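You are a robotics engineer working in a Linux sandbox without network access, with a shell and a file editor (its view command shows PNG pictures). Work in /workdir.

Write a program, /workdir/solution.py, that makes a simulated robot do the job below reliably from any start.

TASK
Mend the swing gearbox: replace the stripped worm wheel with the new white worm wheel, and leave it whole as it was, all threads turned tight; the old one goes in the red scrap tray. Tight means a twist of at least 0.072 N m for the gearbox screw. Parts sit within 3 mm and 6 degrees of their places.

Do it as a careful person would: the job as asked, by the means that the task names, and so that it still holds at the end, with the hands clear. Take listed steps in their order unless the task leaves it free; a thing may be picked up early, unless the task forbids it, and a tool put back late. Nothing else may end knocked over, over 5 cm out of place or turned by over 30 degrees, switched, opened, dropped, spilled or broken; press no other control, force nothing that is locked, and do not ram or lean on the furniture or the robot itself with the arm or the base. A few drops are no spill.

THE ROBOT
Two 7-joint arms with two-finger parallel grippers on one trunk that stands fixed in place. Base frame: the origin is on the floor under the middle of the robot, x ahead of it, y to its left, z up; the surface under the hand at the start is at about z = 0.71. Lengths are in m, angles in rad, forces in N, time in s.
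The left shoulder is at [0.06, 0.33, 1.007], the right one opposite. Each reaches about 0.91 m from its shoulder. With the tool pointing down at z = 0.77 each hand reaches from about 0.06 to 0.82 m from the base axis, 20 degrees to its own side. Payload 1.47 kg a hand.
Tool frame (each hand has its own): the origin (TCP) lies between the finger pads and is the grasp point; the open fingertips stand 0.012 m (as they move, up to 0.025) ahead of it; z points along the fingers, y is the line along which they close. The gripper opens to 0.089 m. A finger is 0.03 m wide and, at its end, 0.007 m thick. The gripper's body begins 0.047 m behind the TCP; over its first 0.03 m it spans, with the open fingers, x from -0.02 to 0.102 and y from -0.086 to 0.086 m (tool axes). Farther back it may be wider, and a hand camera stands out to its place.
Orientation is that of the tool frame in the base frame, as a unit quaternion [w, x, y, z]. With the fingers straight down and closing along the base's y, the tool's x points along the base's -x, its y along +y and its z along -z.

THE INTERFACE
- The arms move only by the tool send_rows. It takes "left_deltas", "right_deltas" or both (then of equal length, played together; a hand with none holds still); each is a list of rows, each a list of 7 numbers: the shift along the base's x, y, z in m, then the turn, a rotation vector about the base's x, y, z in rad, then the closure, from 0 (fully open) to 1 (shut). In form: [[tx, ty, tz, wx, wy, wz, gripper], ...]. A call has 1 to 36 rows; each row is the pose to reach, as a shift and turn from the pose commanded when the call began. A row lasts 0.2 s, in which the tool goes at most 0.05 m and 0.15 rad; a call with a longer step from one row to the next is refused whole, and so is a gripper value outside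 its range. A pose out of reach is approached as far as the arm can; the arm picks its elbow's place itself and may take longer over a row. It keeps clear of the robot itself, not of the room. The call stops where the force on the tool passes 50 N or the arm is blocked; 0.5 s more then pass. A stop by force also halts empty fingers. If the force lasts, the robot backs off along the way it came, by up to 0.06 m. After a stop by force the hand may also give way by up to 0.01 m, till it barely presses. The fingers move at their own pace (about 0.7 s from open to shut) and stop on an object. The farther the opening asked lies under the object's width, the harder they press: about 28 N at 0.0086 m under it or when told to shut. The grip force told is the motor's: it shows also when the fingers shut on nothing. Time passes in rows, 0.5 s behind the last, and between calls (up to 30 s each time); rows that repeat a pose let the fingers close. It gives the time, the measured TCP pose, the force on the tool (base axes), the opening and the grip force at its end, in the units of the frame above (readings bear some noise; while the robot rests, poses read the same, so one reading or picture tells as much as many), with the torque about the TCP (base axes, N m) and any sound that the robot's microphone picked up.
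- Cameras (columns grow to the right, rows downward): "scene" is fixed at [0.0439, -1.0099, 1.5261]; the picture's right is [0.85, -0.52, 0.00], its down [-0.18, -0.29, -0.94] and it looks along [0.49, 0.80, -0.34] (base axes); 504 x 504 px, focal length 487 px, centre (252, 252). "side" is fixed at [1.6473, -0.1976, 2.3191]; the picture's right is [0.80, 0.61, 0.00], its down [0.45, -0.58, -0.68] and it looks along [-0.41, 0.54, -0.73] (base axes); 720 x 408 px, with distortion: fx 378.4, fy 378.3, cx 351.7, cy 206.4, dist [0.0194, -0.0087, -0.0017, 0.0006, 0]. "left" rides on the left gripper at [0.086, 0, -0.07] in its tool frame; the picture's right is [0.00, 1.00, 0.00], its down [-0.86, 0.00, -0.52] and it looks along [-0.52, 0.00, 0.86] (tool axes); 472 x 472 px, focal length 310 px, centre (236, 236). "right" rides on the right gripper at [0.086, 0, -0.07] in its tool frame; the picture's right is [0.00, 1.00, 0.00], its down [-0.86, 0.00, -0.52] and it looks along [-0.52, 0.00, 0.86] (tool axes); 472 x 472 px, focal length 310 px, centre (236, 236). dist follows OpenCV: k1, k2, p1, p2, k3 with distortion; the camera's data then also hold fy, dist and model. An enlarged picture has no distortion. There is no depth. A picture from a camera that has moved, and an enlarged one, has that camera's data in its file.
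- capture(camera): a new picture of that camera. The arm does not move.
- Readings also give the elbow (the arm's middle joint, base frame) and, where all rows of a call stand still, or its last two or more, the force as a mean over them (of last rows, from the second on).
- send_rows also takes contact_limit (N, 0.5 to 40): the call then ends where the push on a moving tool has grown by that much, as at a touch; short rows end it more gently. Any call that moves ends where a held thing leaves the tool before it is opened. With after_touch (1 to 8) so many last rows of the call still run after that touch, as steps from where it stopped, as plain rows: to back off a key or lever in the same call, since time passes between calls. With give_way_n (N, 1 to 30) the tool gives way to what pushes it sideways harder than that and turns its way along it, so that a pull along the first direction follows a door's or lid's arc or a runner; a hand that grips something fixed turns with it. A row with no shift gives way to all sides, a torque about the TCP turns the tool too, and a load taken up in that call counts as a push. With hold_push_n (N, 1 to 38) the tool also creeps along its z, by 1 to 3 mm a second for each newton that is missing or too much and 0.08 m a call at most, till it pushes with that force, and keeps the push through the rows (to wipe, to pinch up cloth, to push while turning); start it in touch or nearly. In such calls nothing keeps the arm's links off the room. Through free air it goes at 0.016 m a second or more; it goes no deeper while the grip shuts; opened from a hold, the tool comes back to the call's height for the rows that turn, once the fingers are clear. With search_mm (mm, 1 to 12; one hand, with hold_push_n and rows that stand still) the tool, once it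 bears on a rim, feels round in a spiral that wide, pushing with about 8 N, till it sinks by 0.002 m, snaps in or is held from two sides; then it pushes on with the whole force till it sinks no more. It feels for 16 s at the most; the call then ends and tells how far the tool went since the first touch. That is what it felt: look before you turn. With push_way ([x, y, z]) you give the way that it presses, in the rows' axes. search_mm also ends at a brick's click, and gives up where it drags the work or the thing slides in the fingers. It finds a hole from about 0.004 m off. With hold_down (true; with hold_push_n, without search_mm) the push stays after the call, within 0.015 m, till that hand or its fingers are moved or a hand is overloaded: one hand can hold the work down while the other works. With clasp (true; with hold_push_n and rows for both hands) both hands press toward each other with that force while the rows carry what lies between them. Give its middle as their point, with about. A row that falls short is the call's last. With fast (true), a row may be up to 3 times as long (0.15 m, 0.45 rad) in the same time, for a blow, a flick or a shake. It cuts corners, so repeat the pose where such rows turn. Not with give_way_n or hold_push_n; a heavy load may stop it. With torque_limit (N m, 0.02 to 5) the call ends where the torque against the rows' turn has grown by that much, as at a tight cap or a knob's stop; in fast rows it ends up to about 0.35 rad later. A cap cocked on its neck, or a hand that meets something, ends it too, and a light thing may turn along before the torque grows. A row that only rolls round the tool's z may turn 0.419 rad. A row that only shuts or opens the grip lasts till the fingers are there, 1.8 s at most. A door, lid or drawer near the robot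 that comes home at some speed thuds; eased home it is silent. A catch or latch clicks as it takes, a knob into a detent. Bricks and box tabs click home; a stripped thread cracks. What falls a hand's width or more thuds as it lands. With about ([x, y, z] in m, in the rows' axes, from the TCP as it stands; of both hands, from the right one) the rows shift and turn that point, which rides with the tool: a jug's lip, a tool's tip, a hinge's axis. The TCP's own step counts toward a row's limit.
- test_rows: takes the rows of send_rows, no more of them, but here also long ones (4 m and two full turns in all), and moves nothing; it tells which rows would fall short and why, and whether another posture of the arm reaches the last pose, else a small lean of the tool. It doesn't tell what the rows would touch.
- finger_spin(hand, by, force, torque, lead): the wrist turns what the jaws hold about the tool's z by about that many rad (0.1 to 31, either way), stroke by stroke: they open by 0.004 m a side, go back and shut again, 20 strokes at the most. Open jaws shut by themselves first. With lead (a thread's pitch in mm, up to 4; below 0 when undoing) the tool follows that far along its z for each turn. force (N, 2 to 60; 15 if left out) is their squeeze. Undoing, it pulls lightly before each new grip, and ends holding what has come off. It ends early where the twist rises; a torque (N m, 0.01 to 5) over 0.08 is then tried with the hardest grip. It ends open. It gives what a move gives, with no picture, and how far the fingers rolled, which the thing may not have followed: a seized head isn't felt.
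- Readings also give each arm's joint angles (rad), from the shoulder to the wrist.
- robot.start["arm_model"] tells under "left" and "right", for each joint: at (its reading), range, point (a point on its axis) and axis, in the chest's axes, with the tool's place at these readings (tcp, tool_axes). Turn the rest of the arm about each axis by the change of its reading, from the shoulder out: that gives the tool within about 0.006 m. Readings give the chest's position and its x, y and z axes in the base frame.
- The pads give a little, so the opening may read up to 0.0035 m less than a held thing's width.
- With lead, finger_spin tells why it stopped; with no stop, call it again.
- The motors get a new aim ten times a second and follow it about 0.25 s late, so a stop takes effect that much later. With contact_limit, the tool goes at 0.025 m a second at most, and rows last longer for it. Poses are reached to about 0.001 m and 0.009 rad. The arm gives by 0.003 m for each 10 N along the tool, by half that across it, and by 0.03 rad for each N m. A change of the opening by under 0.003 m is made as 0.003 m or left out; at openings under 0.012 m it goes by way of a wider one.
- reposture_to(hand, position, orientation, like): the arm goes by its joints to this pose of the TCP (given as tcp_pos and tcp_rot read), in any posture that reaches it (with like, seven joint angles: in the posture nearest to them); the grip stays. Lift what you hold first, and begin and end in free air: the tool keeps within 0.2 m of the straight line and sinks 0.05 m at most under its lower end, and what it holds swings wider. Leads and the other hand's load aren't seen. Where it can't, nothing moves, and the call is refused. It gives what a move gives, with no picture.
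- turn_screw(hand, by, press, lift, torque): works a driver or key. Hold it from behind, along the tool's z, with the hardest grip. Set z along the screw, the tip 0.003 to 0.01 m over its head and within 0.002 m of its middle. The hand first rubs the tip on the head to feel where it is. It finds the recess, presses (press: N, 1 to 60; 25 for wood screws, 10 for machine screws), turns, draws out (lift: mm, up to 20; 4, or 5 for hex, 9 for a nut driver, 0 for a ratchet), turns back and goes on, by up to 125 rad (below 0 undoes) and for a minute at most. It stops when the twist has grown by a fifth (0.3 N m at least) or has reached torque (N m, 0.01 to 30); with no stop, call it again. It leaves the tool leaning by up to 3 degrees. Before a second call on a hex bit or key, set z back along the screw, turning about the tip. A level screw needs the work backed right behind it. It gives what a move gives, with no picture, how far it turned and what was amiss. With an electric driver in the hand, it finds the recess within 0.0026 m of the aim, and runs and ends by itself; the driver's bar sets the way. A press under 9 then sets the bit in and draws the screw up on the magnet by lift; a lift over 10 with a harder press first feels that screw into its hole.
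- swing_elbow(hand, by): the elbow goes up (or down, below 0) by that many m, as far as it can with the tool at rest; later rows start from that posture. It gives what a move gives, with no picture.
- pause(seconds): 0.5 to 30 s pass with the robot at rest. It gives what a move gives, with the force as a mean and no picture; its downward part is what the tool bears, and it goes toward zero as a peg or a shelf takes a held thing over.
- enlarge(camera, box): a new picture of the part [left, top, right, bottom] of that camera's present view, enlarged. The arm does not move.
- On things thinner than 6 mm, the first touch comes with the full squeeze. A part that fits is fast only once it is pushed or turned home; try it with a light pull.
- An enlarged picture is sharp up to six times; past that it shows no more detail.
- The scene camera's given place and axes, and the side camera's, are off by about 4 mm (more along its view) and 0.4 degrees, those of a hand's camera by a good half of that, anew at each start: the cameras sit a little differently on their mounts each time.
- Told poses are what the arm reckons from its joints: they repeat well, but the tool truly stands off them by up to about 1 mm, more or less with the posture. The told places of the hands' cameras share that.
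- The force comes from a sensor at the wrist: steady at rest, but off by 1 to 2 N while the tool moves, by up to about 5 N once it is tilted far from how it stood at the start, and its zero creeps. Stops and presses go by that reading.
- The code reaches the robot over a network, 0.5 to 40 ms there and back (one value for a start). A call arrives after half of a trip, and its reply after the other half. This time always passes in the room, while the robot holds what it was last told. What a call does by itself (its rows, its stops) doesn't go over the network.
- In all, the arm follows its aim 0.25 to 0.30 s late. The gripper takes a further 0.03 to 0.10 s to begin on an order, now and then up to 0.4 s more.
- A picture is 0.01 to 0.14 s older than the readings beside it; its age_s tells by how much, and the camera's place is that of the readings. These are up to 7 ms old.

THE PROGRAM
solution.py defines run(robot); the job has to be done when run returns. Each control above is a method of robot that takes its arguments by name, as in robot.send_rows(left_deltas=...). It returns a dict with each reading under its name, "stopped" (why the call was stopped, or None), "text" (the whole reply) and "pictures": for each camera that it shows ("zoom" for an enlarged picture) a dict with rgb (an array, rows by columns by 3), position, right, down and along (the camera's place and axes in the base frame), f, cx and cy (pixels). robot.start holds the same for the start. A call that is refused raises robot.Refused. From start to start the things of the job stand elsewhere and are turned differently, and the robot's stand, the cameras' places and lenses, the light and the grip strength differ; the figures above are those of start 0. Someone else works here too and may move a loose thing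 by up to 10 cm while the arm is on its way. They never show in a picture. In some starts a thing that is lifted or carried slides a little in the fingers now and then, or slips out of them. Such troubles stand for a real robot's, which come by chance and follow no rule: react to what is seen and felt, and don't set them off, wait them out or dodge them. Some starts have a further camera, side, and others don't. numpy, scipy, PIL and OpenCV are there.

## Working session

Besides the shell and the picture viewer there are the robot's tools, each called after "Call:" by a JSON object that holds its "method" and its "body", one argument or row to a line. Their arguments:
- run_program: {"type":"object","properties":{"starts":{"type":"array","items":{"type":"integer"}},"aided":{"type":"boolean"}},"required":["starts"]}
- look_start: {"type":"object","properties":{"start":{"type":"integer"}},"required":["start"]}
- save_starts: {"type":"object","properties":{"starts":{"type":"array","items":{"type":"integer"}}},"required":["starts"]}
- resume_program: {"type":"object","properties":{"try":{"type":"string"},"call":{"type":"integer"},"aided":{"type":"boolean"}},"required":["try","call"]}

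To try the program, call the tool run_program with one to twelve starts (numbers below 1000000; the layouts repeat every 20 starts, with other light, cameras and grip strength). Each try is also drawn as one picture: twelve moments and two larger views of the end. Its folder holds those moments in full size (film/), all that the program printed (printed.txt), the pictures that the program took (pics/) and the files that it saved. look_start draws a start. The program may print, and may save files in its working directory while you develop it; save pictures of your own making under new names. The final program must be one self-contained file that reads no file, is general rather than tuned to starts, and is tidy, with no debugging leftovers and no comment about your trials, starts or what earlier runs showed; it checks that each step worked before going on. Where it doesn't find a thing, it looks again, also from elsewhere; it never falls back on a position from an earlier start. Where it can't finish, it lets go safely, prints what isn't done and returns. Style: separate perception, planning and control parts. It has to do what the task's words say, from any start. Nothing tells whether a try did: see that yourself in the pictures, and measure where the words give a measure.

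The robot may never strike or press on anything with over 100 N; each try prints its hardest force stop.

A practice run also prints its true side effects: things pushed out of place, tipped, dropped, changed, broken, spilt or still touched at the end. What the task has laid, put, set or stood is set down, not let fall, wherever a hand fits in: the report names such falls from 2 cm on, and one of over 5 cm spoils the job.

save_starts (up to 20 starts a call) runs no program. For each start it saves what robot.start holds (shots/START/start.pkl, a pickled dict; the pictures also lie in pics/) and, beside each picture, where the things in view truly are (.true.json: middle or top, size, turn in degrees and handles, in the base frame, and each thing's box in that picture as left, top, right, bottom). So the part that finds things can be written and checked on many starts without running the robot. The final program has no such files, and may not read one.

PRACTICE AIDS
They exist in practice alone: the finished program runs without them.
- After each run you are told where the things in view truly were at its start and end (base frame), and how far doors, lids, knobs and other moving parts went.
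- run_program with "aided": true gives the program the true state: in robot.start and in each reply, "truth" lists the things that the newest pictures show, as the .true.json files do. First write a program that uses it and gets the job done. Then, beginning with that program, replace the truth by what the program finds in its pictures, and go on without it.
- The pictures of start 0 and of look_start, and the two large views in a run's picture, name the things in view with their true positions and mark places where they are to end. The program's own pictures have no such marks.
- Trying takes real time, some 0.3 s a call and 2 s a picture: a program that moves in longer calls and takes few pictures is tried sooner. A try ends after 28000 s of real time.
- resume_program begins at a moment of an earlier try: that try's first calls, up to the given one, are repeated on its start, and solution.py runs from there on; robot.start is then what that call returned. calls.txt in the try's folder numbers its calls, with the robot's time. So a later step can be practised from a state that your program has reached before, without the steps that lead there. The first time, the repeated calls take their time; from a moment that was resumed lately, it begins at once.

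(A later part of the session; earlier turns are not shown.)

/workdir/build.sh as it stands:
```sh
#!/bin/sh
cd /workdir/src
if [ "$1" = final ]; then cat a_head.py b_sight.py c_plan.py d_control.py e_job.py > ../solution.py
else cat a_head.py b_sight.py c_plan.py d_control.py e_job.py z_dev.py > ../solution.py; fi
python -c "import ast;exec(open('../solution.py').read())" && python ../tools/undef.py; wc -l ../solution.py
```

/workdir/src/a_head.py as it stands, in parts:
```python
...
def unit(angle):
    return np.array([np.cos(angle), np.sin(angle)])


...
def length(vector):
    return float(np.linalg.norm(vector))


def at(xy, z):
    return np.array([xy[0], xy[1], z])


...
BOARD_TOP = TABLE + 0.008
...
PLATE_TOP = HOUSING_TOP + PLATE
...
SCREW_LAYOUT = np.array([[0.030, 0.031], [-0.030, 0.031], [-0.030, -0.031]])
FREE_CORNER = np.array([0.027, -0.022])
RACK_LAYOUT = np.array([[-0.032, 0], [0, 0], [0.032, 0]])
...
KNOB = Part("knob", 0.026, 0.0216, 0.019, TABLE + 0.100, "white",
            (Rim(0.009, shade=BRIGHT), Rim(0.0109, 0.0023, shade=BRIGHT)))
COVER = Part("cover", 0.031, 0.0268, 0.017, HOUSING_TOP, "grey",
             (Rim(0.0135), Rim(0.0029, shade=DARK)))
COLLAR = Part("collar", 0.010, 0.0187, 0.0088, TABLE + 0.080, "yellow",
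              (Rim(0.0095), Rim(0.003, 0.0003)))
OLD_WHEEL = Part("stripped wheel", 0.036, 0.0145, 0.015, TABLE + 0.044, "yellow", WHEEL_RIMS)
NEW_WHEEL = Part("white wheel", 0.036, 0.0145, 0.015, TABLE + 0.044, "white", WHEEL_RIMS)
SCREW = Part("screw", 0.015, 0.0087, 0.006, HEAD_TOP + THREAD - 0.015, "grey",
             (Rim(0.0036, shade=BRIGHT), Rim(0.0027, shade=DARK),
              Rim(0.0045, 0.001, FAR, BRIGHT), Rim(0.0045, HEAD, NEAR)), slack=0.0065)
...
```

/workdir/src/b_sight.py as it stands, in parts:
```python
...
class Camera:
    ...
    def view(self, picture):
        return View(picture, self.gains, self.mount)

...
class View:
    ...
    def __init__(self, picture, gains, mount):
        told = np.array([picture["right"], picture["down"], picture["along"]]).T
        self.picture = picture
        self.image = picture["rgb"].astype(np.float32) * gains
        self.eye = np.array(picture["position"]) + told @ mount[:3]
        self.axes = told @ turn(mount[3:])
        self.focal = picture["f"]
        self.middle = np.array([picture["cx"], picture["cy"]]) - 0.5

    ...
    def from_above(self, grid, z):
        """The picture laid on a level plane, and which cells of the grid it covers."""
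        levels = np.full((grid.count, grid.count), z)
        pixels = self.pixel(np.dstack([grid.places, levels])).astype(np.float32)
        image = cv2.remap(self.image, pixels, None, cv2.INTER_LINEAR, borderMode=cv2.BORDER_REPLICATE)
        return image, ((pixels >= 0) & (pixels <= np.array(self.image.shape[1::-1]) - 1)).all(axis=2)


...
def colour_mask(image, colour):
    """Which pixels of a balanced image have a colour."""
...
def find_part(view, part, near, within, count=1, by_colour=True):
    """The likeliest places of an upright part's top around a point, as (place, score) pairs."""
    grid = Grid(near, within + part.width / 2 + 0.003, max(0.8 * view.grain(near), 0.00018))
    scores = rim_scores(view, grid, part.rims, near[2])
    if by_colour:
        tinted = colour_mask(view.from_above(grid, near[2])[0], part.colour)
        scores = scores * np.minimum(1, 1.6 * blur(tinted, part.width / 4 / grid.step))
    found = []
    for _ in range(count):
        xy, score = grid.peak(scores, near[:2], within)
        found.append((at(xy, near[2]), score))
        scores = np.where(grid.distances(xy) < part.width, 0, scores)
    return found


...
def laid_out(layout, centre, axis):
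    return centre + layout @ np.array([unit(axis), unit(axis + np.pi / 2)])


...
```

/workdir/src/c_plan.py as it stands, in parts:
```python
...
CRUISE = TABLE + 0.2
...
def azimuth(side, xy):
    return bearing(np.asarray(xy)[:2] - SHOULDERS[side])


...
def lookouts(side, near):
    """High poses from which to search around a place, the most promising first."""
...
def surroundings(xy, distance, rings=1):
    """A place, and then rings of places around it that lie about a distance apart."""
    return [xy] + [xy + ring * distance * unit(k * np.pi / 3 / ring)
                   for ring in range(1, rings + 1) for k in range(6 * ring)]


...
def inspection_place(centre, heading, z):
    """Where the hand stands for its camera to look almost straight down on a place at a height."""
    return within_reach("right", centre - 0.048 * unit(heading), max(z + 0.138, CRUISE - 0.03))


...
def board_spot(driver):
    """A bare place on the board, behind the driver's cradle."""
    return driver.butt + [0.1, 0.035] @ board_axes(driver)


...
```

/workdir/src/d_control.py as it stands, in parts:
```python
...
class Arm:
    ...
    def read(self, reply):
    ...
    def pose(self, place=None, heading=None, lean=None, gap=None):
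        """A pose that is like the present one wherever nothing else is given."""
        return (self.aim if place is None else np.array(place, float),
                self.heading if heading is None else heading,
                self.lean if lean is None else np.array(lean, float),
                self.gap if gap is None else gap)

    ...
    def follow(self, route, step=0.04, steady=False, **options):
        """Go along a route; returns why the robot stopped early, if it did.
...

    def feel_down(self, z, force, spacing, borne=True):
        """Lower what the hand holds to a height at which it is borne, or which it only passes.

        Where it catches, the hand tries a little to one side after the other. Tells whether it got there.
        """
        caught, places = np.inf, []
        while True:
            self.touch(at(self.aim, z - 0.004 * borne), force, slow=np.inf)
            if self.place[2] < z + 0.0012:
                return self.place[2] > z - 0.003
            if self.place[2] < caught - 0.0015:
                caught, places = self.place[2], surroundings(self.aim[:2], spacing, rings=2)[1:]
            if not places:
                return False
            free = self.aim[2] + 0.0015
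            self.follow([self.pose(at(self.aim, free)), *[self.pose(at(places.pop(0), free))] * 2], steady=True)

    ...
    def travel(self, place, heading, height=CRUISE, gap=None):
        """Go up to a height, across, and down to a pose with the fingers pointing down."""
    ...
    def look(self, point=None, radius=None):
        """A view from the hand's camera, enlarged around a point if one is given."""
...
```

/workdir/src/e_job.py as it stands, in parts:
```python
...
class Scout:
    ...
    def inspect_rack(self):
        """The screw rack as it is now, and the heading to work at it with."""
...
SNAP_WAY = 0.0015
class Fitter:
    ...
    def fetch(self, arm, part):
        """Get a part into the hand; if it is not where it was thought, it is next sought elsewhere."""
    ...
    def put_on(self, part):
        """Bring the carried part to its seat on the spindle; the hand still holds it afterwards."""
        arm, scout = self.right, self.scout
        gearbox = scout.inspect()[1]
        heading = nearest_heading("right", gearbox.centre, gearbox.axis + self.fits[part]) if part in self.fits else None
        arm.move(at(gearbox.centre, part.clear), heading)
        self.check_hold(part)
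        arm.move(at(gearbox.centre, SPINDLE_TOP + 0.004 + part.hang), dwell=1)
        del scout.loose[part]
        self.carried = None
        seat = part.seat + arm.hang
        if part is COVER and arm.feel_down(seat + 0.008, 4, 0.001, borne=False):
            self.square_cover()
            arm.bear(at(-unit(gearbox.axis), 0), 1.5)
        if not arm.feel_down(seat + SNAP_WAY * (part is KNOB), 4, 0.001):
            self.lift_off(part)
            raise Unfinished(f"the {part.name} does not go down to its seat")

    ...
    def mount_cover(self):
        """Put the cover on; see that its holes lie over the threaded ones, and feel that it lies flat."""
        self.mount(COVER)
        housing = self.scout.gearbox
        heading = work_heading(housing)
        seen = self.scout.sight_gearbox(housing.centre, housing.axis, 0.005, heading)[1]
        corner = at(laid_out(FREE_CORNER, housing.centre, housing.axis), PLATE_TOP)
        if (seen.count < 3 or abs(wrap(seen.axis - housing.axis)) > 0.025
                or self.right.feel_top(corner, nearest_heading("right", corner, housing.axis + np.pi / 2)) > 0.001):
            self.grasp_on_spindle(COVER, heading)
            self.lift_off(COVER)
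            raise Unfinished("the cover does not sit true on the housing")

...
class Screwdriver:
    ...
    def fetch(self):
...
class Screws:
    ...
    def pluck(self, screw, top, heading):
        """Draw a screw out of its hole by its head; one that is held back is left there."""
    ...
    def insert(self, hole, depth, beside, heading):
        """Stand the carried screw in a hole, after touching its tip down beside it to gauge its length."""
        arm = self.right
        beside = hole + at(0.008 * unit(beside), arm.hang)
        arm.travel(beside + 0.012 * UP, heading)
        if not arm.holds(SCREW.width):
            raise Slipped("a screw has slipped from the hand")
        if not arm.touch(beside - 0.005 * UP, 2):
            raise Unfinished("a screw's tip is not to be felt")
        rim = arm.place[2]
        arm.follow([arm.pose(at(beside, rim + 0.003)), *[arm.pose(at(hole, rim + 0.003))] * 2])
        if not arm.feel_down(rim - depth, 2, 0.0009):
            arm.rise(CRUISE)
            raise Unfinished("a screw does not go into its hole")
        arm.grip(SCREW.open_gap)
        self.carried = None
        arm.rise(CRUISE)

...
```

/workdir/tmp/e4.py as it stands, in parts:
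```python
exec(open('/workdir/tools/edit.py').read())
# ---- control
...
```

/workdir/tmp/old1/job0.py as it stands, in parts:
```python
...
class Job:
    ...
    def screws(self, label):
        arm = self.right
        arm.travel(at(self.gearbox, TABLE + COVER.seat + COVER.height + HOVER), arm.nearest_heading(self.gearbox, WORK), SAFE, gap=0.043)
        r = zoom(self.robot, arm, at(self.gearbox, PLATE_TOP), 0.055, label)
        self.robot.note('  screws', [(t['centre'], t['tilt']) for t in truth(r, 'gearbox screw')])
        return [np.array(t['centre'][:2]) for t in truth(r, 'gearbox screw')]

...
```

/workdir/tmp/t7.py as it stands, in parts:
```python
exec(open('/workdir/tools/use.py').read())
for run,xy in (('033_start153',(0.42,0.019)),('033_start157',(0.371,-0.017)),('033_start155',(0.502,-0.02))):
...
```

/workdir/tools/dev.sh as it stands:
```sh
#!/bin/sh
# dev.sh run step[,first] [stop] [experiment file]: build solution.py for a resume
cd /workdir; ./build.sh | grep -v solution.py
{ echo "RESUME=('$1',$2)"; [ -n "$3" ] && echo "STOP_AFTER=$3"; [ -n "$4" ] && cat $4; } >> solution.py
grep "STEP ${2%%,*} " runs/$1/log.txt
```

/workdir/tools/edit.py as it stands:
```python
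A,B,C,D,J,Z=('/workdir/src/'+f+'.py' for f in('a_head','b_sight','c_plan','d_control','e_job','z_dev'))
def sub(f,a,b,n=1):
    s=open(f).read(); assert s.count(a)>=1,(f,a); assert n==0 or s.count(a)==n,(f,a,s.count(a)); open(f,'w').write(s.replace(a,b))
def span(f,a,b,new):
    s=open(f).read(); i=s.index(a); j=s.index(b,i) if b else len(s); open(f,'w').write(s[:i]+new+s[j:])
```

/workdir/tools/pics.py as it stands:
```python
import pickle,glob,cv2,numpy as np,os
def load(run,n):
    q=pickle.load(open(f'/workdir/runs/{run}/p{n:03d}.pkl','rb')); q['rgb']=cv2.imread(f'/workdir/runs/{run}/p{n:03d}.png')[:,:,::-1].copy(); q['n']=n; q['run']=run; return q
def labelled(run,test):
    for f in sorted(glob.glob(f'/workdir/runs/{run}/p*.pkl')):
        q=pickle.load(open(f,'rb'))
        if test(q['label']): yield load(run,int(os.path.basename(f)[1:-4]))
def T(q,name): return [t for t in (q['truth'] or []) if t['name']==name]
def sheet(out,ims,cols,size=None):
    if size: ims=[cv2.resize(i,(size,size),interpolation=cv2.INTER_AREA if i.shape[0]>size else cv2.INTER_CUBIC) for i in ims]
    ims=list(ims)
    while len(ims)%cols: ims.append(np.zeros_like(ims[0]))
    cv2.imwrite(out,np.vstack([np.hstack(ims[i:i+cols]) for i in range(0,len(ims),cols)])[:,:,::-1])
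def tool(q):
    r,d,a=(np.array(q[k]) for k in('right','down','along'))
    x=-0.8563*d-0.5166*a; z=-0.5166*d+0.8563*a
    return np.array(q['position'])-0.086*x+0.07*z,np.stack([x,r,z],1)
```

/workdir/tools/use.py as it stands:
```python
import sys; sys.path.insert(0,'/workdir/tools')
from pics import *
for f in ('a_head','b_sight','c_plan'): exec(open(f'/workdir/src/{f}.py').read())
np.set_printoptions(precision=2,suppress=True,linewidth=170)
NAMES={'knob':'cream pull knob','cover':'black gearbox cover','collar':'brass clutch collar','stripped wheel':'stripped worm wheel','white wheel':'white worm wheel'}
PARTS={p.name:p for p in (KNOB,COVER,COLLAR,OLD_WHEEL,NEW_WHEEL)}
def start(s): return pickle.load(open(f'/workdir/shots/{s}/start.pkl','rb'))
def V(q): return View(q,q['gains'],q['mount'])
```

View /workdir/tmp/g.png

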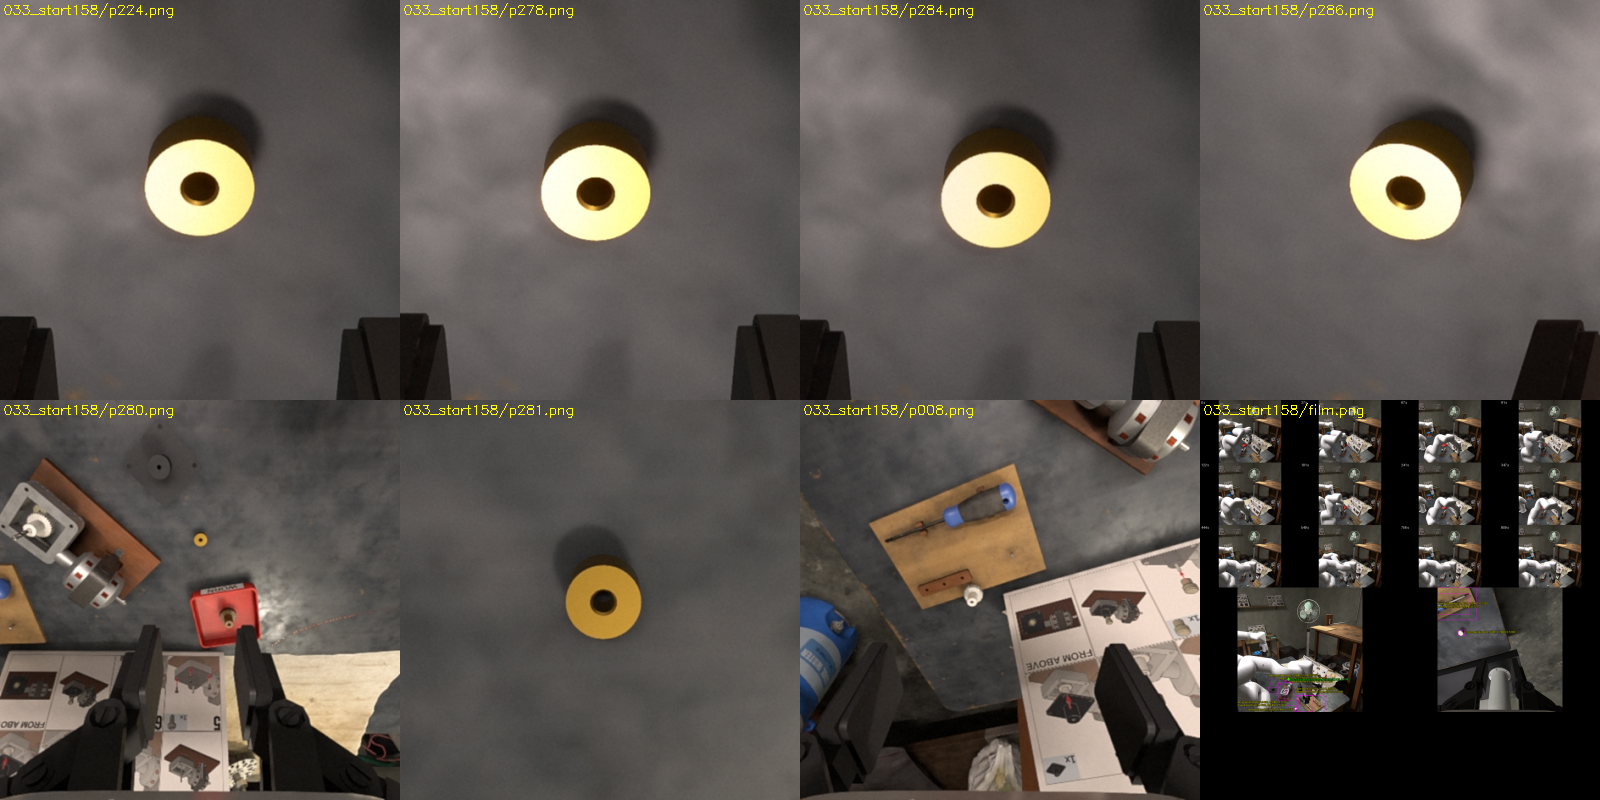

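```bash
cd /workdir && cat > tmp/e5.py <<'E'
exec(open('/workdir/tools/edit.py').read())
sub(B,"        self.picture = picture\n","        self.picture, self.gains = picture, gains\n")
sub(B,'''        tinted = colour_mask(view.from_above(grid, near[2])[0], part.colour)
''','''        image = view.from_above(grid, near[2])[0]
        tinted = colour_mask(image, part.colour) | (image[..., 0] > 250 * view.gains[0])
''')
sub(A,"FREE_CORNER = np.array([0.027, -0.022])","MOTOR_CORNERS = np.array([[0.027, 0.022], [0.027, -0.022]])")
sub(J,"        corner = at(laid_out(FREE_CORNER, housing.centre, housing.axis), PLATE_TOP)\n",
"        corner = at(min(laid_out(MOTOR_CORNERS, housing.centre, housing.axis), key=partial(stretch, \"right\")), PLATE_TOP)\n")
sub(D,"def feel_down(self, z, force, spacing, borne=True):","def feel_down(self, z, force, play, borne=True):")
sub(D,"Where it catches, the hand tries a little to one side after the other. Tells whether it got there.","Where it catches more than play above, the hand tries a little to one side after the other.\n        Tells whether it got there.")
sub(D,'''            if self.place[2] < z + 0.0012:
''','''            if self.place[2] < z + play:
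''')
sub(D,"surroundings(self.aim[:2], spacing, rings=2)","surroundings(self.aim[:2], 0.00095, rings=2)")
sub(J,"arm.feel_down(seat + 0.008, 4, 0.001, borne=False)","arm.feel_down(seat + 0.008, 4, 0.002, borne=False)")
sub(J,"arm.feel_down(seat + SNAP_WAY * (part is KNOB), 4, 0.001)","arm.feel_down(seat + SNAP_WAY * (part is KNOB), 4, 0.0012 if part is COVER else 0.0025)")
sub(J,"arm.feel_down(rim - depth, 2, 0.0009)","arm.feel_down(rim - depth, 2, 0.0012)")
E
python tmp/e5.py; cat > tmp/x5.py <<'E'
NAMES={'knob':'cream pull knob','cover':'black gearbox cover','collar':'brass clutch collar','stripped wheel':'stripped worm wheel','white wheel':'white worm wheel','screw':'gearbox screw'}
def drop(job,robot,xy,way,z):
    arm=job.right
    arm.travel(at(xy-0.12*unit(way),z),arm.heading)
    try: arm.follow([arm.pose(at(xy-0.08*unit(way),z)),arm.pose(at(xy+0.04*unit(way),z),gap=0.06)])
    except Slipped: pass
    job.fitter.carried=None; job.screws.carried=None
def record(job,robot,part,xy,others=()):
    arm=job.right; found=None
    for place,heading in list(lookouts('right',xy))[:2]:
        arm.travel(place,heading,gap=0); arm.look()
        c=[t for t in robot.truth if t['name']==NAMES[part.name] and all(length(np.array(t['centre'][:2])-o)>0.004 for o in others)]
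        if c: found=c[0]
    if not found: print('lost',part.name); return None
    c=np.array(found['centre']); print(part.name,c,found['tilt'],found['size'],found['foot_top_z'])
    for h in (1.2,-1.0):
        h+=azimuth('right',c)
        arm.travel(inspection_place(c[:2],h,c[2]),h); arm.look(c,0.06 if part is COVER else 0.035)
    return c[:2]
def experiment(job,robot):
    arm,scout=job.right,job.scout; rng=np.random.default_rng(int(scout.gearbox.centre[0]*1e5))
    done=[]
    for part in (KNOB,COLLAR,NEW_WHEEL,OLD_WHEEL,COVER):
        try:
            job.fitter.fetch(arm,part); xy=scout.spots[part]
            drop(job,robot,xy,rng.uniform(-3,3),CRUISE); record(job,robot,part,xy)
        except Unfinished as e: print(part.name,e)
    rack,heading=scout.inspect_rack(); others=list(rack.places)
    for k in range(3):
        try:
            job.screws.pluck(k,at(rack.places[k],BOARD_TOP+SCREW.height),heading)
            xy=[board_spot(scout.cradle)+[0.02,0.05],scout.cradle.butt+[-0.07,-0.1],scout.cradle.butt+[-0.05,0.0]][k]
            drop(job,robot,xy,1.5,CRUISE); c=record(job,robot,SCREW,xy,others)
            if c is not None: others.append(c)
        except Unfinished as e: print('screw',e)
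    return True
E
sh tools/dev.sh 033_start155 9 "" tmp/x5.py; for s in 151 152 154 156 159; do grep "STEP 9 " runs/033_start$s/log.txt; done
```

```text
undefined [] unused ['persistent_id', 'persistent_load']
## STEP 9 after call 223
## STEP 9 after call 226
## STEP 9 after call 224
## STEP 9 after call 224
## STEP 9 after call 228
## STEP 9 after call 224
```

```bash
cd /workdir && sed -i 's/^    arm,scout=job.right,job.scout; rng/    job.run(job.steps()[:9])\n    arm,scout=job.right,job.scout; rng/' tmp/x5.py && ./build.sh && cat tmp/x5.py >> solution.py
```

```text
undefined [] unused ['persistent_id', 'persistent_load']
1816 ../solution.py
```

Call:
{"method": "run_program", "body": {
  "starts": [162,163,164,165,166,167,168,169],
  "aided": true
}}

```text
start 162: the program ran to its end; ended at 697 s after 326 calls; force stops 0; side effects: gear knob on the floor; gear wheel worn was dropped, not set down; picture: runs/034_start162/film.png
truly, at the start (base frame, m): pedestal fan motor middle [0.529, 0.009, 0.766], turned -91.0 degrees; white worm wheel middle [0.673, -0.203, 0.736], turned -73.0 degrees; black gearbox cover middle [0.528, -0.041, 0.788], turned -91.0 degrees; gearbox screw middle [0.498, -0.011, 0.773], turned -91.0 degrees; gearbox screw middle [0.497, -0.071, 0.773], turned -91.0 degrees; gearbox screw middle [0.559, -0.072, 0.773], turned -91.0 degrees; cream pull knob middle [0.528, -0.041, 0.823], turned -91.0 degrees; gear scrap top [0.621, 0.181, 0.714], turned -91.0 degrees; red scrap tray middle [0.621, 0.181, 0.722], turned -91.0 degrees; blue screwdriver middle [0.567, -0.24, 0.733], turned -90.0 degrees; gear board middle [0.615, -0.24, 0.721], turned -90.0 degrees; gearbox leaflet middle [0.806, 0.002, 0.844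], turned -90.0 degrees
truly, at the end (base frame, m): 
truly, parts that move: red side cutters handle turns from 0 (shut) to 38 (open) degrees: -0 at the start, -0 to -0 on the way, -0 at the end
The gearbox is mended.
lost knob
lost collar
lost white wheel
lost stripped wheel
lost cover
lost screw
lost screw
lost screw
calls 326 cpu 9

start 163: the program ran to its end; ended at 776 s after 387 calls; force stops 0; side effects: gear wheel on the floor; gear wheel worn was dropped, not set down; picture: runs/034_start163/film.png
truly, at the start (base frame, m): pedestal fan motor middle [0.458, -0.098, 0.766], turned -83.0 degrees; white worm wheel middle [0.616, -0.312, 0.736], turned 158.0 degrees; black gearbox cover middle [0.464, -0.148, 0.788], turned -83.0 degrees; gearbox screw middle [0.43, -0.122, 0.773], turned -83.0 degrees; gearbox screw middle [0.437, -0.181, 0.773], turned -83.0 degrees; gearbox screw middle [0.499, -0.174, 0.773], turned -83.0 degrees; cream pull knob middle [0.464, -0.148, 0.823], turned -83.0 degrees; gear scrap top [0.612, 0.05, 0.714], turned -91.0 degrees; red scrap tray middle [0.612, 0.05, 0.722], turned -91.0 degrees; blue screwdriver middle [0.564, -0.341, 0.733], turned -90.0 degrees; gear board middle [0.612, -0.342, 0.721], turned -90.0 degrees; gearbox leaflet middle [0.806, -0.098, 0.844], turned -90.0 degrees
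truly, at the end (base frame, m): pedestal fan motor middle [0.458, -0.098, 0.766], turned -83.0 degrees; white worm wheel middle [-0.069, -1.267, 0.013], turned 155.0 degrees; brass clutch collar middle [0.537, -0.119, 0.715], turned -33.0 degrees; black gearbox cover middle [0.352, -0.249, 0.725], turned -89.0 degrees; gearbox screw middle [0.596, -0.285, 0.721], turned -44.0 degrees; gearbox screw middle [0.454, -0.284, 0.713], turned -131.0 degrees; cream pull knob middle [0.49, -0.274, 0.72], turned 11.0 degrees; stripped worm wheel middle [0.328, -0.329, 0.728], turned -82.0 degrees; gear scrap top [0.612, 0.05, 0.714], turned -91.0 degrees; blue screwdriver middle [0.564, -0.341, 0.733], turned -90.0 degrees; gear board middle [0.612, -0.341, 0.721], turned -90.0 degrees; red scrap tray middle [0.612, 0.05, 0.722], turned -91.0 degrees; gearbox leaflet middle [0.806, -0.098, 0.844], turned -90.0 degrees; wire spool middle [0.45, 0.794, 0.785], turned -90.0 degrees
The gearbox is mended.
knob [ 0.49  -0.274  0.72 ] 78 [0.022, 0.022, 0.026] [0.704, 0.737]
collar [ 0.537 -0.119  0.715] 0 [0.019, 0.019, 0.01] [0.71, 0.72]
white wheel [-0.069 -1.267  0.013] 108 [0.029, 0.029, 0.036] [-0.008, 0.033]
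stripped wheel [ 0.328 -0.329  0.728] 33 [0.029, 0.029, 0.036] [0.702, 0.755]
cover [ 0.352 -0.249  0.725] 0 [0.078, 0.076, 0.031] [0.71, 0.741]
screw [ 0.596 -0.286  0.721] 77 [0.009, 0.009, 0.015] [0.714, 0.729]
screw [ 0.509 -0.347  0.713] 77 [0.009, 0.009, 0.015] [0.706, 0.721]
screw [ 0.454 -0.284  0.713] 77 [0.009, 0.009, 0.015] [0.706, 0.721]
calls 387 cpu 10

start 164: the program ran to its end; ended at 578 s after 260 calls; force stops 0; side effects: none; picture: runs/034_start164/film.png
truly, at the start (base frame, m): pedestal fan motor middle [0.469, -0.052, 0.766], turned -97.0 degrees; white worm wheel middle [0.53, -0.282, 0.736], turned -29.0 degrees; black gearbox cover middle [0.464, -0.101, 0.788], turned -97.0 degrees; gearbox screw middle [0.436, -0.068, 0.773], turned -97.0 degrees; gearbox screw middle [0.429, -0.128, 0.773], turned -97.0 degrees; gearbox screw middle [0.491, -0.135, 0.773], turned -97.0 degrees; cream pull knob middle [0.464, -0.101, 0.823], turned -97.0 degrees; gear scrap top [0.523, 0.143, 0.714], turned -90.0 degrees; blue screwdriver middle [0.467, -0.29, 0.733], turned -90.0 degrees; red scrap tray middle [0.523, 0.143, 0.722], turned -90.0 degrees; gear board middle [0.515, -0.29, 0.721], turned -90.0 degrees; gearbox leaflet middle [0.706, -0.048, 0.844], turned -90.0 degrees; copper wire middle [0.63, 0.383, 0.718]
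truly, at the end (base frame, m): pedestal fan motor middle [0.469, -0.052, 0.766], turned -97.0 degrees; white worm wheel middle [0.362, 0.079, 0.728], turned -29.0 degrees; brass clutch collar middle [-0.224, -0.078, 0.051], turned 49.0 degrees; black gearbox cover middle [0.329, -0.027, 0.725], turned -97.0 degrees; gearbox screw middle [0.56, -0.309, 0.725], turned 173.0 degrees; cream pull knob middle [0.437, -0.317, 0.731], turned -89.0 degrees; gear scrap top [0.523, 0.143, 0.714], turned -90.0 degrees; copper wire middle [0.63, 0.383, 0.718]; wire spool middle [0.35, 0.844, 0.785], turned -90.0 degrees
The gearbox is mended.
knob [ 0.437 -0.317  0.731] 0 [0.022, 0.022, 0.026] [0.718, 0.744]
collar [-0.224 -0.078  0.051] 0 [0.019, 0.019, 0.01] [0.046, 0.056]
collar the right arm does not reach [-0.181 -0.056  0.88 ]
white wheel the right arm does not reach [0.362 0.08  0.826]
stripped wheel the right arm does not reach [ 0.334 -0.139  0.826]
cover the right arm does not reach [ 0.329 -0.028  0.821]
CRASH Unfinished('the right arm does not reach [ 0.56  -0.288  0.88 ]') 260 experiment>inspect_rack>sight>travel[cover]
calls 260 cpu 8

start 165: the program ran to its end; ended at 717 s after 341 calls; force stops 0; side effects: gear wheel on the floor; gear wheel worn was dropped, not set down; picture: runs/034_start165/film.png
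truly, at the start (base frame, m): pedestal fan motor middle [0.538, 0.051, 0.766], turned -95.0 degrees; white worm wheel middle [0.61, -0.142, 0.736], turned -1.0 degrees; black gearbox cover middle [0.534, 0.001, 0.788], turned -95.0 degrees; gearbox screw middle [0.506, 0.033, 0.773], turned -95.0 degrees; gearbox screw middle [0.5, -0.026, 0.773], turned -95.0 degrees; gearbox screw middle [0.562, -0.032, 0.773], turned -95.0 degrees; cream pull knob middle [0.534, 0.001, 0.823], turned -95.0 degrees; gear scrap top [0.624, 0.239, 0.714], turned -79.0 degrees; blue screwdriver middle [0.561, -0.203, 0.733], turned -92.0 degrees; red scrap tray middle [0.624, 0.239, 0.722], turned -79.0 degrees; gear board middle [0.609, -0.205, 0.721], turned -92.0 degrees; copper wire middle [0.73, 0.483, 0.718]; gearbox leaflet middle [0.806, 0.052, 0.844], turned -90.0 degrees
truly, at the end (base frame, m): 
The gearbox is mended.
knob [0.422 0.072 0.723] 0 [0.022, 0.022, 0.026] [0.71, 0.736]
collar the fingers met something beside the collar
white wheel [ 0.42  -0.141  0.013] 108 [0.029, 0.029, 0.036] [-0.011, 0.037]
stripped wheel [0.4   0.2   0.723] 108 [0.029, 0.029, 0.036] [0.702, 0.743]
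cover [ 0.422 -0.187  0.725] 0 [0.078, 0.076, 0.031] [0.71, 0.741]
screw [ 0.596 -0.188  0.721] 77 [0.009, 0.009, 0.015] [0.714, 0.729]
screw [ 0.418 -0.268  0.713] 77 [0.009, 0.009, 0.015] [0.706, 0.721]
lost screw
calls 341 cpu 10

start 166: the program ran to its end; ended at 707 s after 334 calls; force stops 0; side effects: gear wheel worn was dropped, not set down; picture: runs/034_start166/film.png
truly, at the start (base frame, m): pedestal fan motor middle [0.503, -0.058, 0.766], turned -91.0 degrees; white worm wheel middle [0.524, -0.291, 0.736], turned 8.0 degrees; black gearbox cover middle [0.502, -0.108, 0.788], turned -91.0 degrees; gearbox screw middle [0.472, -0.077, 0.773], turned -91.0 degrees; gearbox screw middle [0.47, -0.137, 0.773], turned -91.0 degrees; gearbox screw middle [0.532, -0.138, 0.773], turned -91.0 degrees; cream pull knob middle [0.502, -0.108, 0.823], turned -91.0 degrees; gear scrap top [0.525, 0.121, 0.714], turned -87.0 degrees; blue screwdriver middle [0.467, -0.29, 0.733], turned -90.0 degrees; gear board middle [0.515, -0.29, 0.721], turned -90.0 degrees; red scrap tray middle [0.525, 0.121, 0.722], turned -87.0 degrees; gearbox leaflet middle [0.706, -0.048, 0.844], turned -90.0 degrees
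truly, at the end (base frame, m): 
The gearbox is mended.
knob [ 0.24  -0.216  0.72 ] 78 [0.022, 0.022, 0.026] [0.705, 0.736]
lost collar
lost white wheel
lost stripped wheel
lost cover
screw [ 0.518 -0.297  0.721] 77 [0.009, 0.009, 0.015] [0.714, 0.729]
lost screw
lost screw
calls 334 cpu 10

start 167: the program ran to its end; ended at 738 s after 359 calls; force stops 0; side effects: gear knob on the floor; gear wheel worn was dropped, not set down; picture: runs/034_start167/film.png
truly, at the start (base frame, m): pedestal fan motor middle [0.499, 0.0, 0.766], turned -88.0 degrees; white worm wheel middle [0.616, -0.232, 0.736], turned -180.0 degrees; black gearbox cover middle [0.501, -0.05, 0.788], turned -88.0 degrees; gearbox screw middle [0.469, -0.022, 0.773], turned -88.0 degrees; gearbox screw middle [0.471, -0.082, 0.773], turned -88.0 degrees; gearbox screw middle [0.533, -0.079, 0.773], turned -88.0 degrees; cream pull knob middle [0.501, -0.05, 0.823], turned -88.0 degrees; gear scrap top [0.611, 0.193, 0.714], turned -81.0 degrees; blue screwdriver middle [0.567, -0.24, 0.733], turned -90.0 degrees; gear board middle [0.615, -0.24, 0.721], turned -90.0 degrees; red scrap tray middle [0.611, 0.193, 0.722], turned -81.0 degrees
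truly, at the end (base frame, m): pedestal fan motor middle [0.499, -0.001, 0.766], turned -88.0 degrees; white worm wheel middle [-0.035, 0.174, 0.058], turned 77.0 degrees; black gearbox cover middle [0.5, -0.15, 0.73], turned -88.0 degrees; gearbox screw middle [0.628, -0.209, 0.721], turned 179.0 degrees; gearbox screw middle [0.474, -0.281, 0.713], turned 70.0 degrees; gearbox screw middle [0.491, -0.207, 0.713], turned -75.0 degrees; cream pull knob middle [0.579, -0.256, 0.011], turned -106.0 degrees; stripped worm wheel middle [0.381, 0.178, 0.723], turned -132.0 degrees; gear scrap top [0.611, 0.193, 0.714], turned -81.0 degrees; blue screwdriver middle [0.567, -0.24, 0.733], turned -90.0 degrees; gear board middle [0.615, -0.24, 0.721], turned -90.0 degrees; gearbox leaflet middle [0.806, 0.002, 0.844], turned -90.0 degrees; red scrap tray middle [0.611, 0.193, 0.722], turned -81.0 degrees
truly, parts that move: red side cutters handle turns from 0 (shut) to 38 (open) degrees: -0 at the start, -0 to -0 on the way, -0 at the end
The gearbox is mended.
knob [ 0.579 -0.256  0.011] 90 [0.022, 0.022, 0.026] [-0.004, 0.027]
collar [0.502 0.317 0.72 ] 90 [0.019, 0.019, 0.01] [0.706, 0.733]
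white wheel [-0.035  0.174  0.058] 107 [0.029, 0.029, 0.036] [0.034, 0.083]
white wheel the right arm does not reach [0.012 0.165 0.88 ]
stripped wheel [0.381 0.178 0.723] 108 [0.029, 0.029, 0.036] [0.701, 0.744]
cover [ 0.5  -0.15  0.73] 6 [0.078, 0.076, 0.031] [0.71, 0.749]
screw [ 0.628 -0.209  0.721] 77 [0.009, 0.009, 0.015] [0.714, 0.729]
screw [ 0.474 -0.281  0.713] 77 [0.009, 0.009, 0.015] [0.706, 0.721]
screw [ 0.491 -0.207  0.713] 77 [0.009, 0.009, 0.015] [0.706, 0.721]
calls 359 cpu 10

start 168: the program ran to its end; ended at 720 s after 360 calls; force stops 0; side effects: gear wheel worn was dropped, not set down; picture: runs/034_start168/film.png
truly, at the start (base frame, m): pedestal fan motor middle [0.462, -0.046, 0.766], turned -42.0 degrees; white worm wheel middle [0.529, -0.261, 0.736], turned 18.0 degrees; black gearbox cover middle [0.499, -0.08, 0.788], turned -42.0 degrees; gearbox screw middle [0.456, -0.083, 0.773], turned -42.0 degrees; gearbox screw middle [0.501, -0.123, 0.773], turned -42.0 degrees; gearbox screw middle [0.542, -0.077, 0.773], turned -42.0 degrees; cream pull knob middle [0.499, -0.08, 0.823], turned -42.0 degrees; gear scrap top [0.515, 0.133, 0.714], turned -90.0 degrees; blue screwdriver middle [0.464, -0.298, 0.733], turned -89.0 degrees; red scrap tray middle [0.515, 0.133, 0.722], turned -90.0 degrees; gear board middle [0.512, -0.296, 0.721], turned -89.0 degrees; gearbox leaflet middle [0.706, -0.048, 0.844], turned -90.0 degrees; copper wire middle [0.63, 0.383, 0.718]
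truly, at the end (base frame, m): pedestal fan motor middle [0.462, -0.047, 0.766], turned -42.0 degrees; white worm wheel middle [0.303, -0.018, 0.728], turned -1.0 degrees; brass clutch collar middle [0.26, 0.042, 0.72], turned -61.0 degrees; black gearbox cover middle [0.345, -0.134, 0.725], turned -45.0 degrees; gearbox screw middle [0.411, -0.318, 0.713], turned 10.0 degrees; gearbox screw middle [0.395, -0.338, 0.713], turned -155.0 degrees; gearbox screw middle [0.378, -0.284, 0.713], turned -24.0 degrees; cream pull knob middle [0.305, -0.218, 0.72], turned -29.0 degrees; stripped worm wheel middle [0.265, -0.222, 0.723], turned -109.0 degrees; gear scrap top [0.515, 0.133, 0.714], turned -90.0 degrees; blue screwdriver middle [0.464, -0.297, 0.733], turned -89.0 degrees; gear board middle [0.512, -0.296, 0.721], turned -89.0 degrees; gearbox leaflet middle [0.706, -0.048, 0.844], turned -90.0 degrees; copper wire middle [0.63, 0.383, 0.718]; red scrap tray middle [0.515, 0.133, 0.722], turned -90.0 degrees; wire spool middle [0.35, 0.844, 0.785], turned -90.0 degrees
truly, parts that move: red side cutters handle turns from 0 (shut) to 38 (open) degrees: -0 at the start, -0 to -0 on the way, -0 at the end
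The gearbox is mended.
knob [ 0.404 -0.294  0.72 ] 78 [0.022, 0.022, 0.026] [0.704, 0.737]
collar [0.26  0.042 0.72 ] 90 [0.019, 0.019, 0.01] [0.707, 0.732]
white wheel [ 0.303 -0.018  0.728] 0 [0.029, 0.029, 0.036] [0.71, 0.746]
stripped wheel [ 0.265 -0.222  0.723] 108 [0.029, 0.029, 0.036] [0.698, 0.748]
cover [ 0.345 -0.134  0.725] 0 [0.078, 0.076, 0.031] [0.71, 0.741]
screw [ 0.411 -0.318  0.713] 77 [0.009, 0.009, 0.015] [0.706, 0.721]
screw [ 0.395 -0.338  0.713] 77 [0.009, 0.009, 0.015] [0.706, 0.721]
screw [ 0.378 -0.284  0.713] 77 [0.009, 0.009, 0.015] [0.706, 0.721]
calls 360 cpu 10

start 169: the program ran to its end; ended at 715 s after 357 calls; force stops 0; side effects: gear wheel worn was dropped, not set down; picture: runs/034_start169/film.png
truly, at the start (base frame, m): pedestal fan motor middle [0.475, -0.043, 0.766], turned -94.0 degrees; white worm wheel middle [0.569, -0.257, 0.736], turned -99.0 degrees; black gearbox cover middle [0.472, -0.093, 0.788], turned -94.0 degrees; gearbox screw middle [0.443, -0.061, 0.773], turned -94.0 degrees; cream pull knob middle [0.472, -0.093, 0.823], turned -94.0 degrees; gear scrap top [0.568, 0.138, 0.714], turned -89.0 degrees; blue screwdriver middle [0.517, -0.29, 0.733], turned -90.0 degrees; gear board middle [0.565, -0.29, 0.721], turned -90.0 degrees; red scrap tray middle [0.568, 0.138, 0.722], turned -89.0 degrees; gearbox leaflet middle [0.756, -0.048, 0.844], turned -90.0 degrees
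truly, at the end (base frame, m): pedestal fan motor middle [0.475, -0.043, 0.766], turned -94.0 degrees; white worm wheel middle [0.404, -0.054, 0.728], turned -67.0 degrees; brass clutch collar middle [0.415, -0.293, 0.715], turned -92.0 degrees; black gearbox cover middle [0.304, -0.054, 0.726], turned -103.0 degrees; gearbox screw middle [0.462, -0.321, 0.713], turned 110.0 degrees; gearbox screw middle [0.45, -0.275, 0.713], turned 137.0 degrees; gearbox screw middle [0.476, -0.225, 0.713], turned -61.0 degrees; cream pull knob middle [0.282, 0.061, 0.723], turned -89.0 degrees; stripped worm wheel middle [0.485, -0.167, 0.729], turned 72.0 degrees; gear scrap top [0.568, 0.138, 0.714], turned -89.0 degrees; blue screwdriver middle [0.517, -0.29, 0.733], turned -90.0 degrees; gear board middle [0.565, -0.29, 0.721], turned -90.0 degrees; gearbox leaflet middle [0.756, -0.048, 0.844], turned -90.0 degrees; red scrap tray middle [0.568, 0.138, 0.722], turned -89.0 degrees
truly, parts that move: red side cutters handle turns from 0 (shut) to 38 (open) degrees: -0 at the start, -0 to -0 on the way, -0 at the end
The gearbox is mended.
knob [0.282 0.061 0.723] 0 [0.022, 0.022, 0.026] [0.71, 0.736]
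collar [ 0.415 -0.293  0.715] 0 [0.019, 0.019, 0.01] [0.71, 0.72]
white wheel [ 0.374 -0.037  0.728] 0 [0.029, 0.029, 0.036] [0.71, 0.746]
stripped wheel [ 0.485 -0.167  0.729] 13 [0.029, 0.029, 0.036] [0.707, 0.751]
cover [ 0.304 -0.054  0.726] 180 [0.078, 0.076, 0.031] [0.71, 0.741]
screw [ 0.462 -0.321  0.713] 77 [0.009, 0.009, 0.015] [0.706, 0.721]
screw [ 0.45  -0.275  0.713] 77 [0.009, 0.009, 0.015] [0.706, 0.721]
screw [ 0.476 -0.225  0.713] 77 [0.009, 0.009, 0.015] [0.706, 0.721]
calls 357 cpu 10
```

```bash
cd /workdir && cat > tmp/t8.py <<'E'
exec(open('/workdir/tools/use.py').read())
ims={}
for s in range(162,170):
    run=f'034_start{s}'
    k=0
    for q in labelled(run,lambda l:'record' in l):
        if q['rgb'].shape[0]!=472 or abs(q['f']-310)>60:
            name=q['label'].split('[')[-1][:-1]; k+=1
            if k%2: 
                im=cv2.resize(q['rgb'],(230,230),interpolation=cv2.INTER_AREA); cv2.putText(im,f"{s}/{q['n']}",(2,14),0,0.5,(255,255,0),1); ims.setdefault(name,[]).append(im)
print({k:len(v) for k,v in ims.items()})
sheet('tmp/g.png',sum(ims.values(),[]),7)
E
python tmp/t8.py
```

```text
{'knob': 7, 'collar': 4, 'white wheel': 4, 'stripped wheel': 5, 'cover': 5, 'screw': 15}
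```

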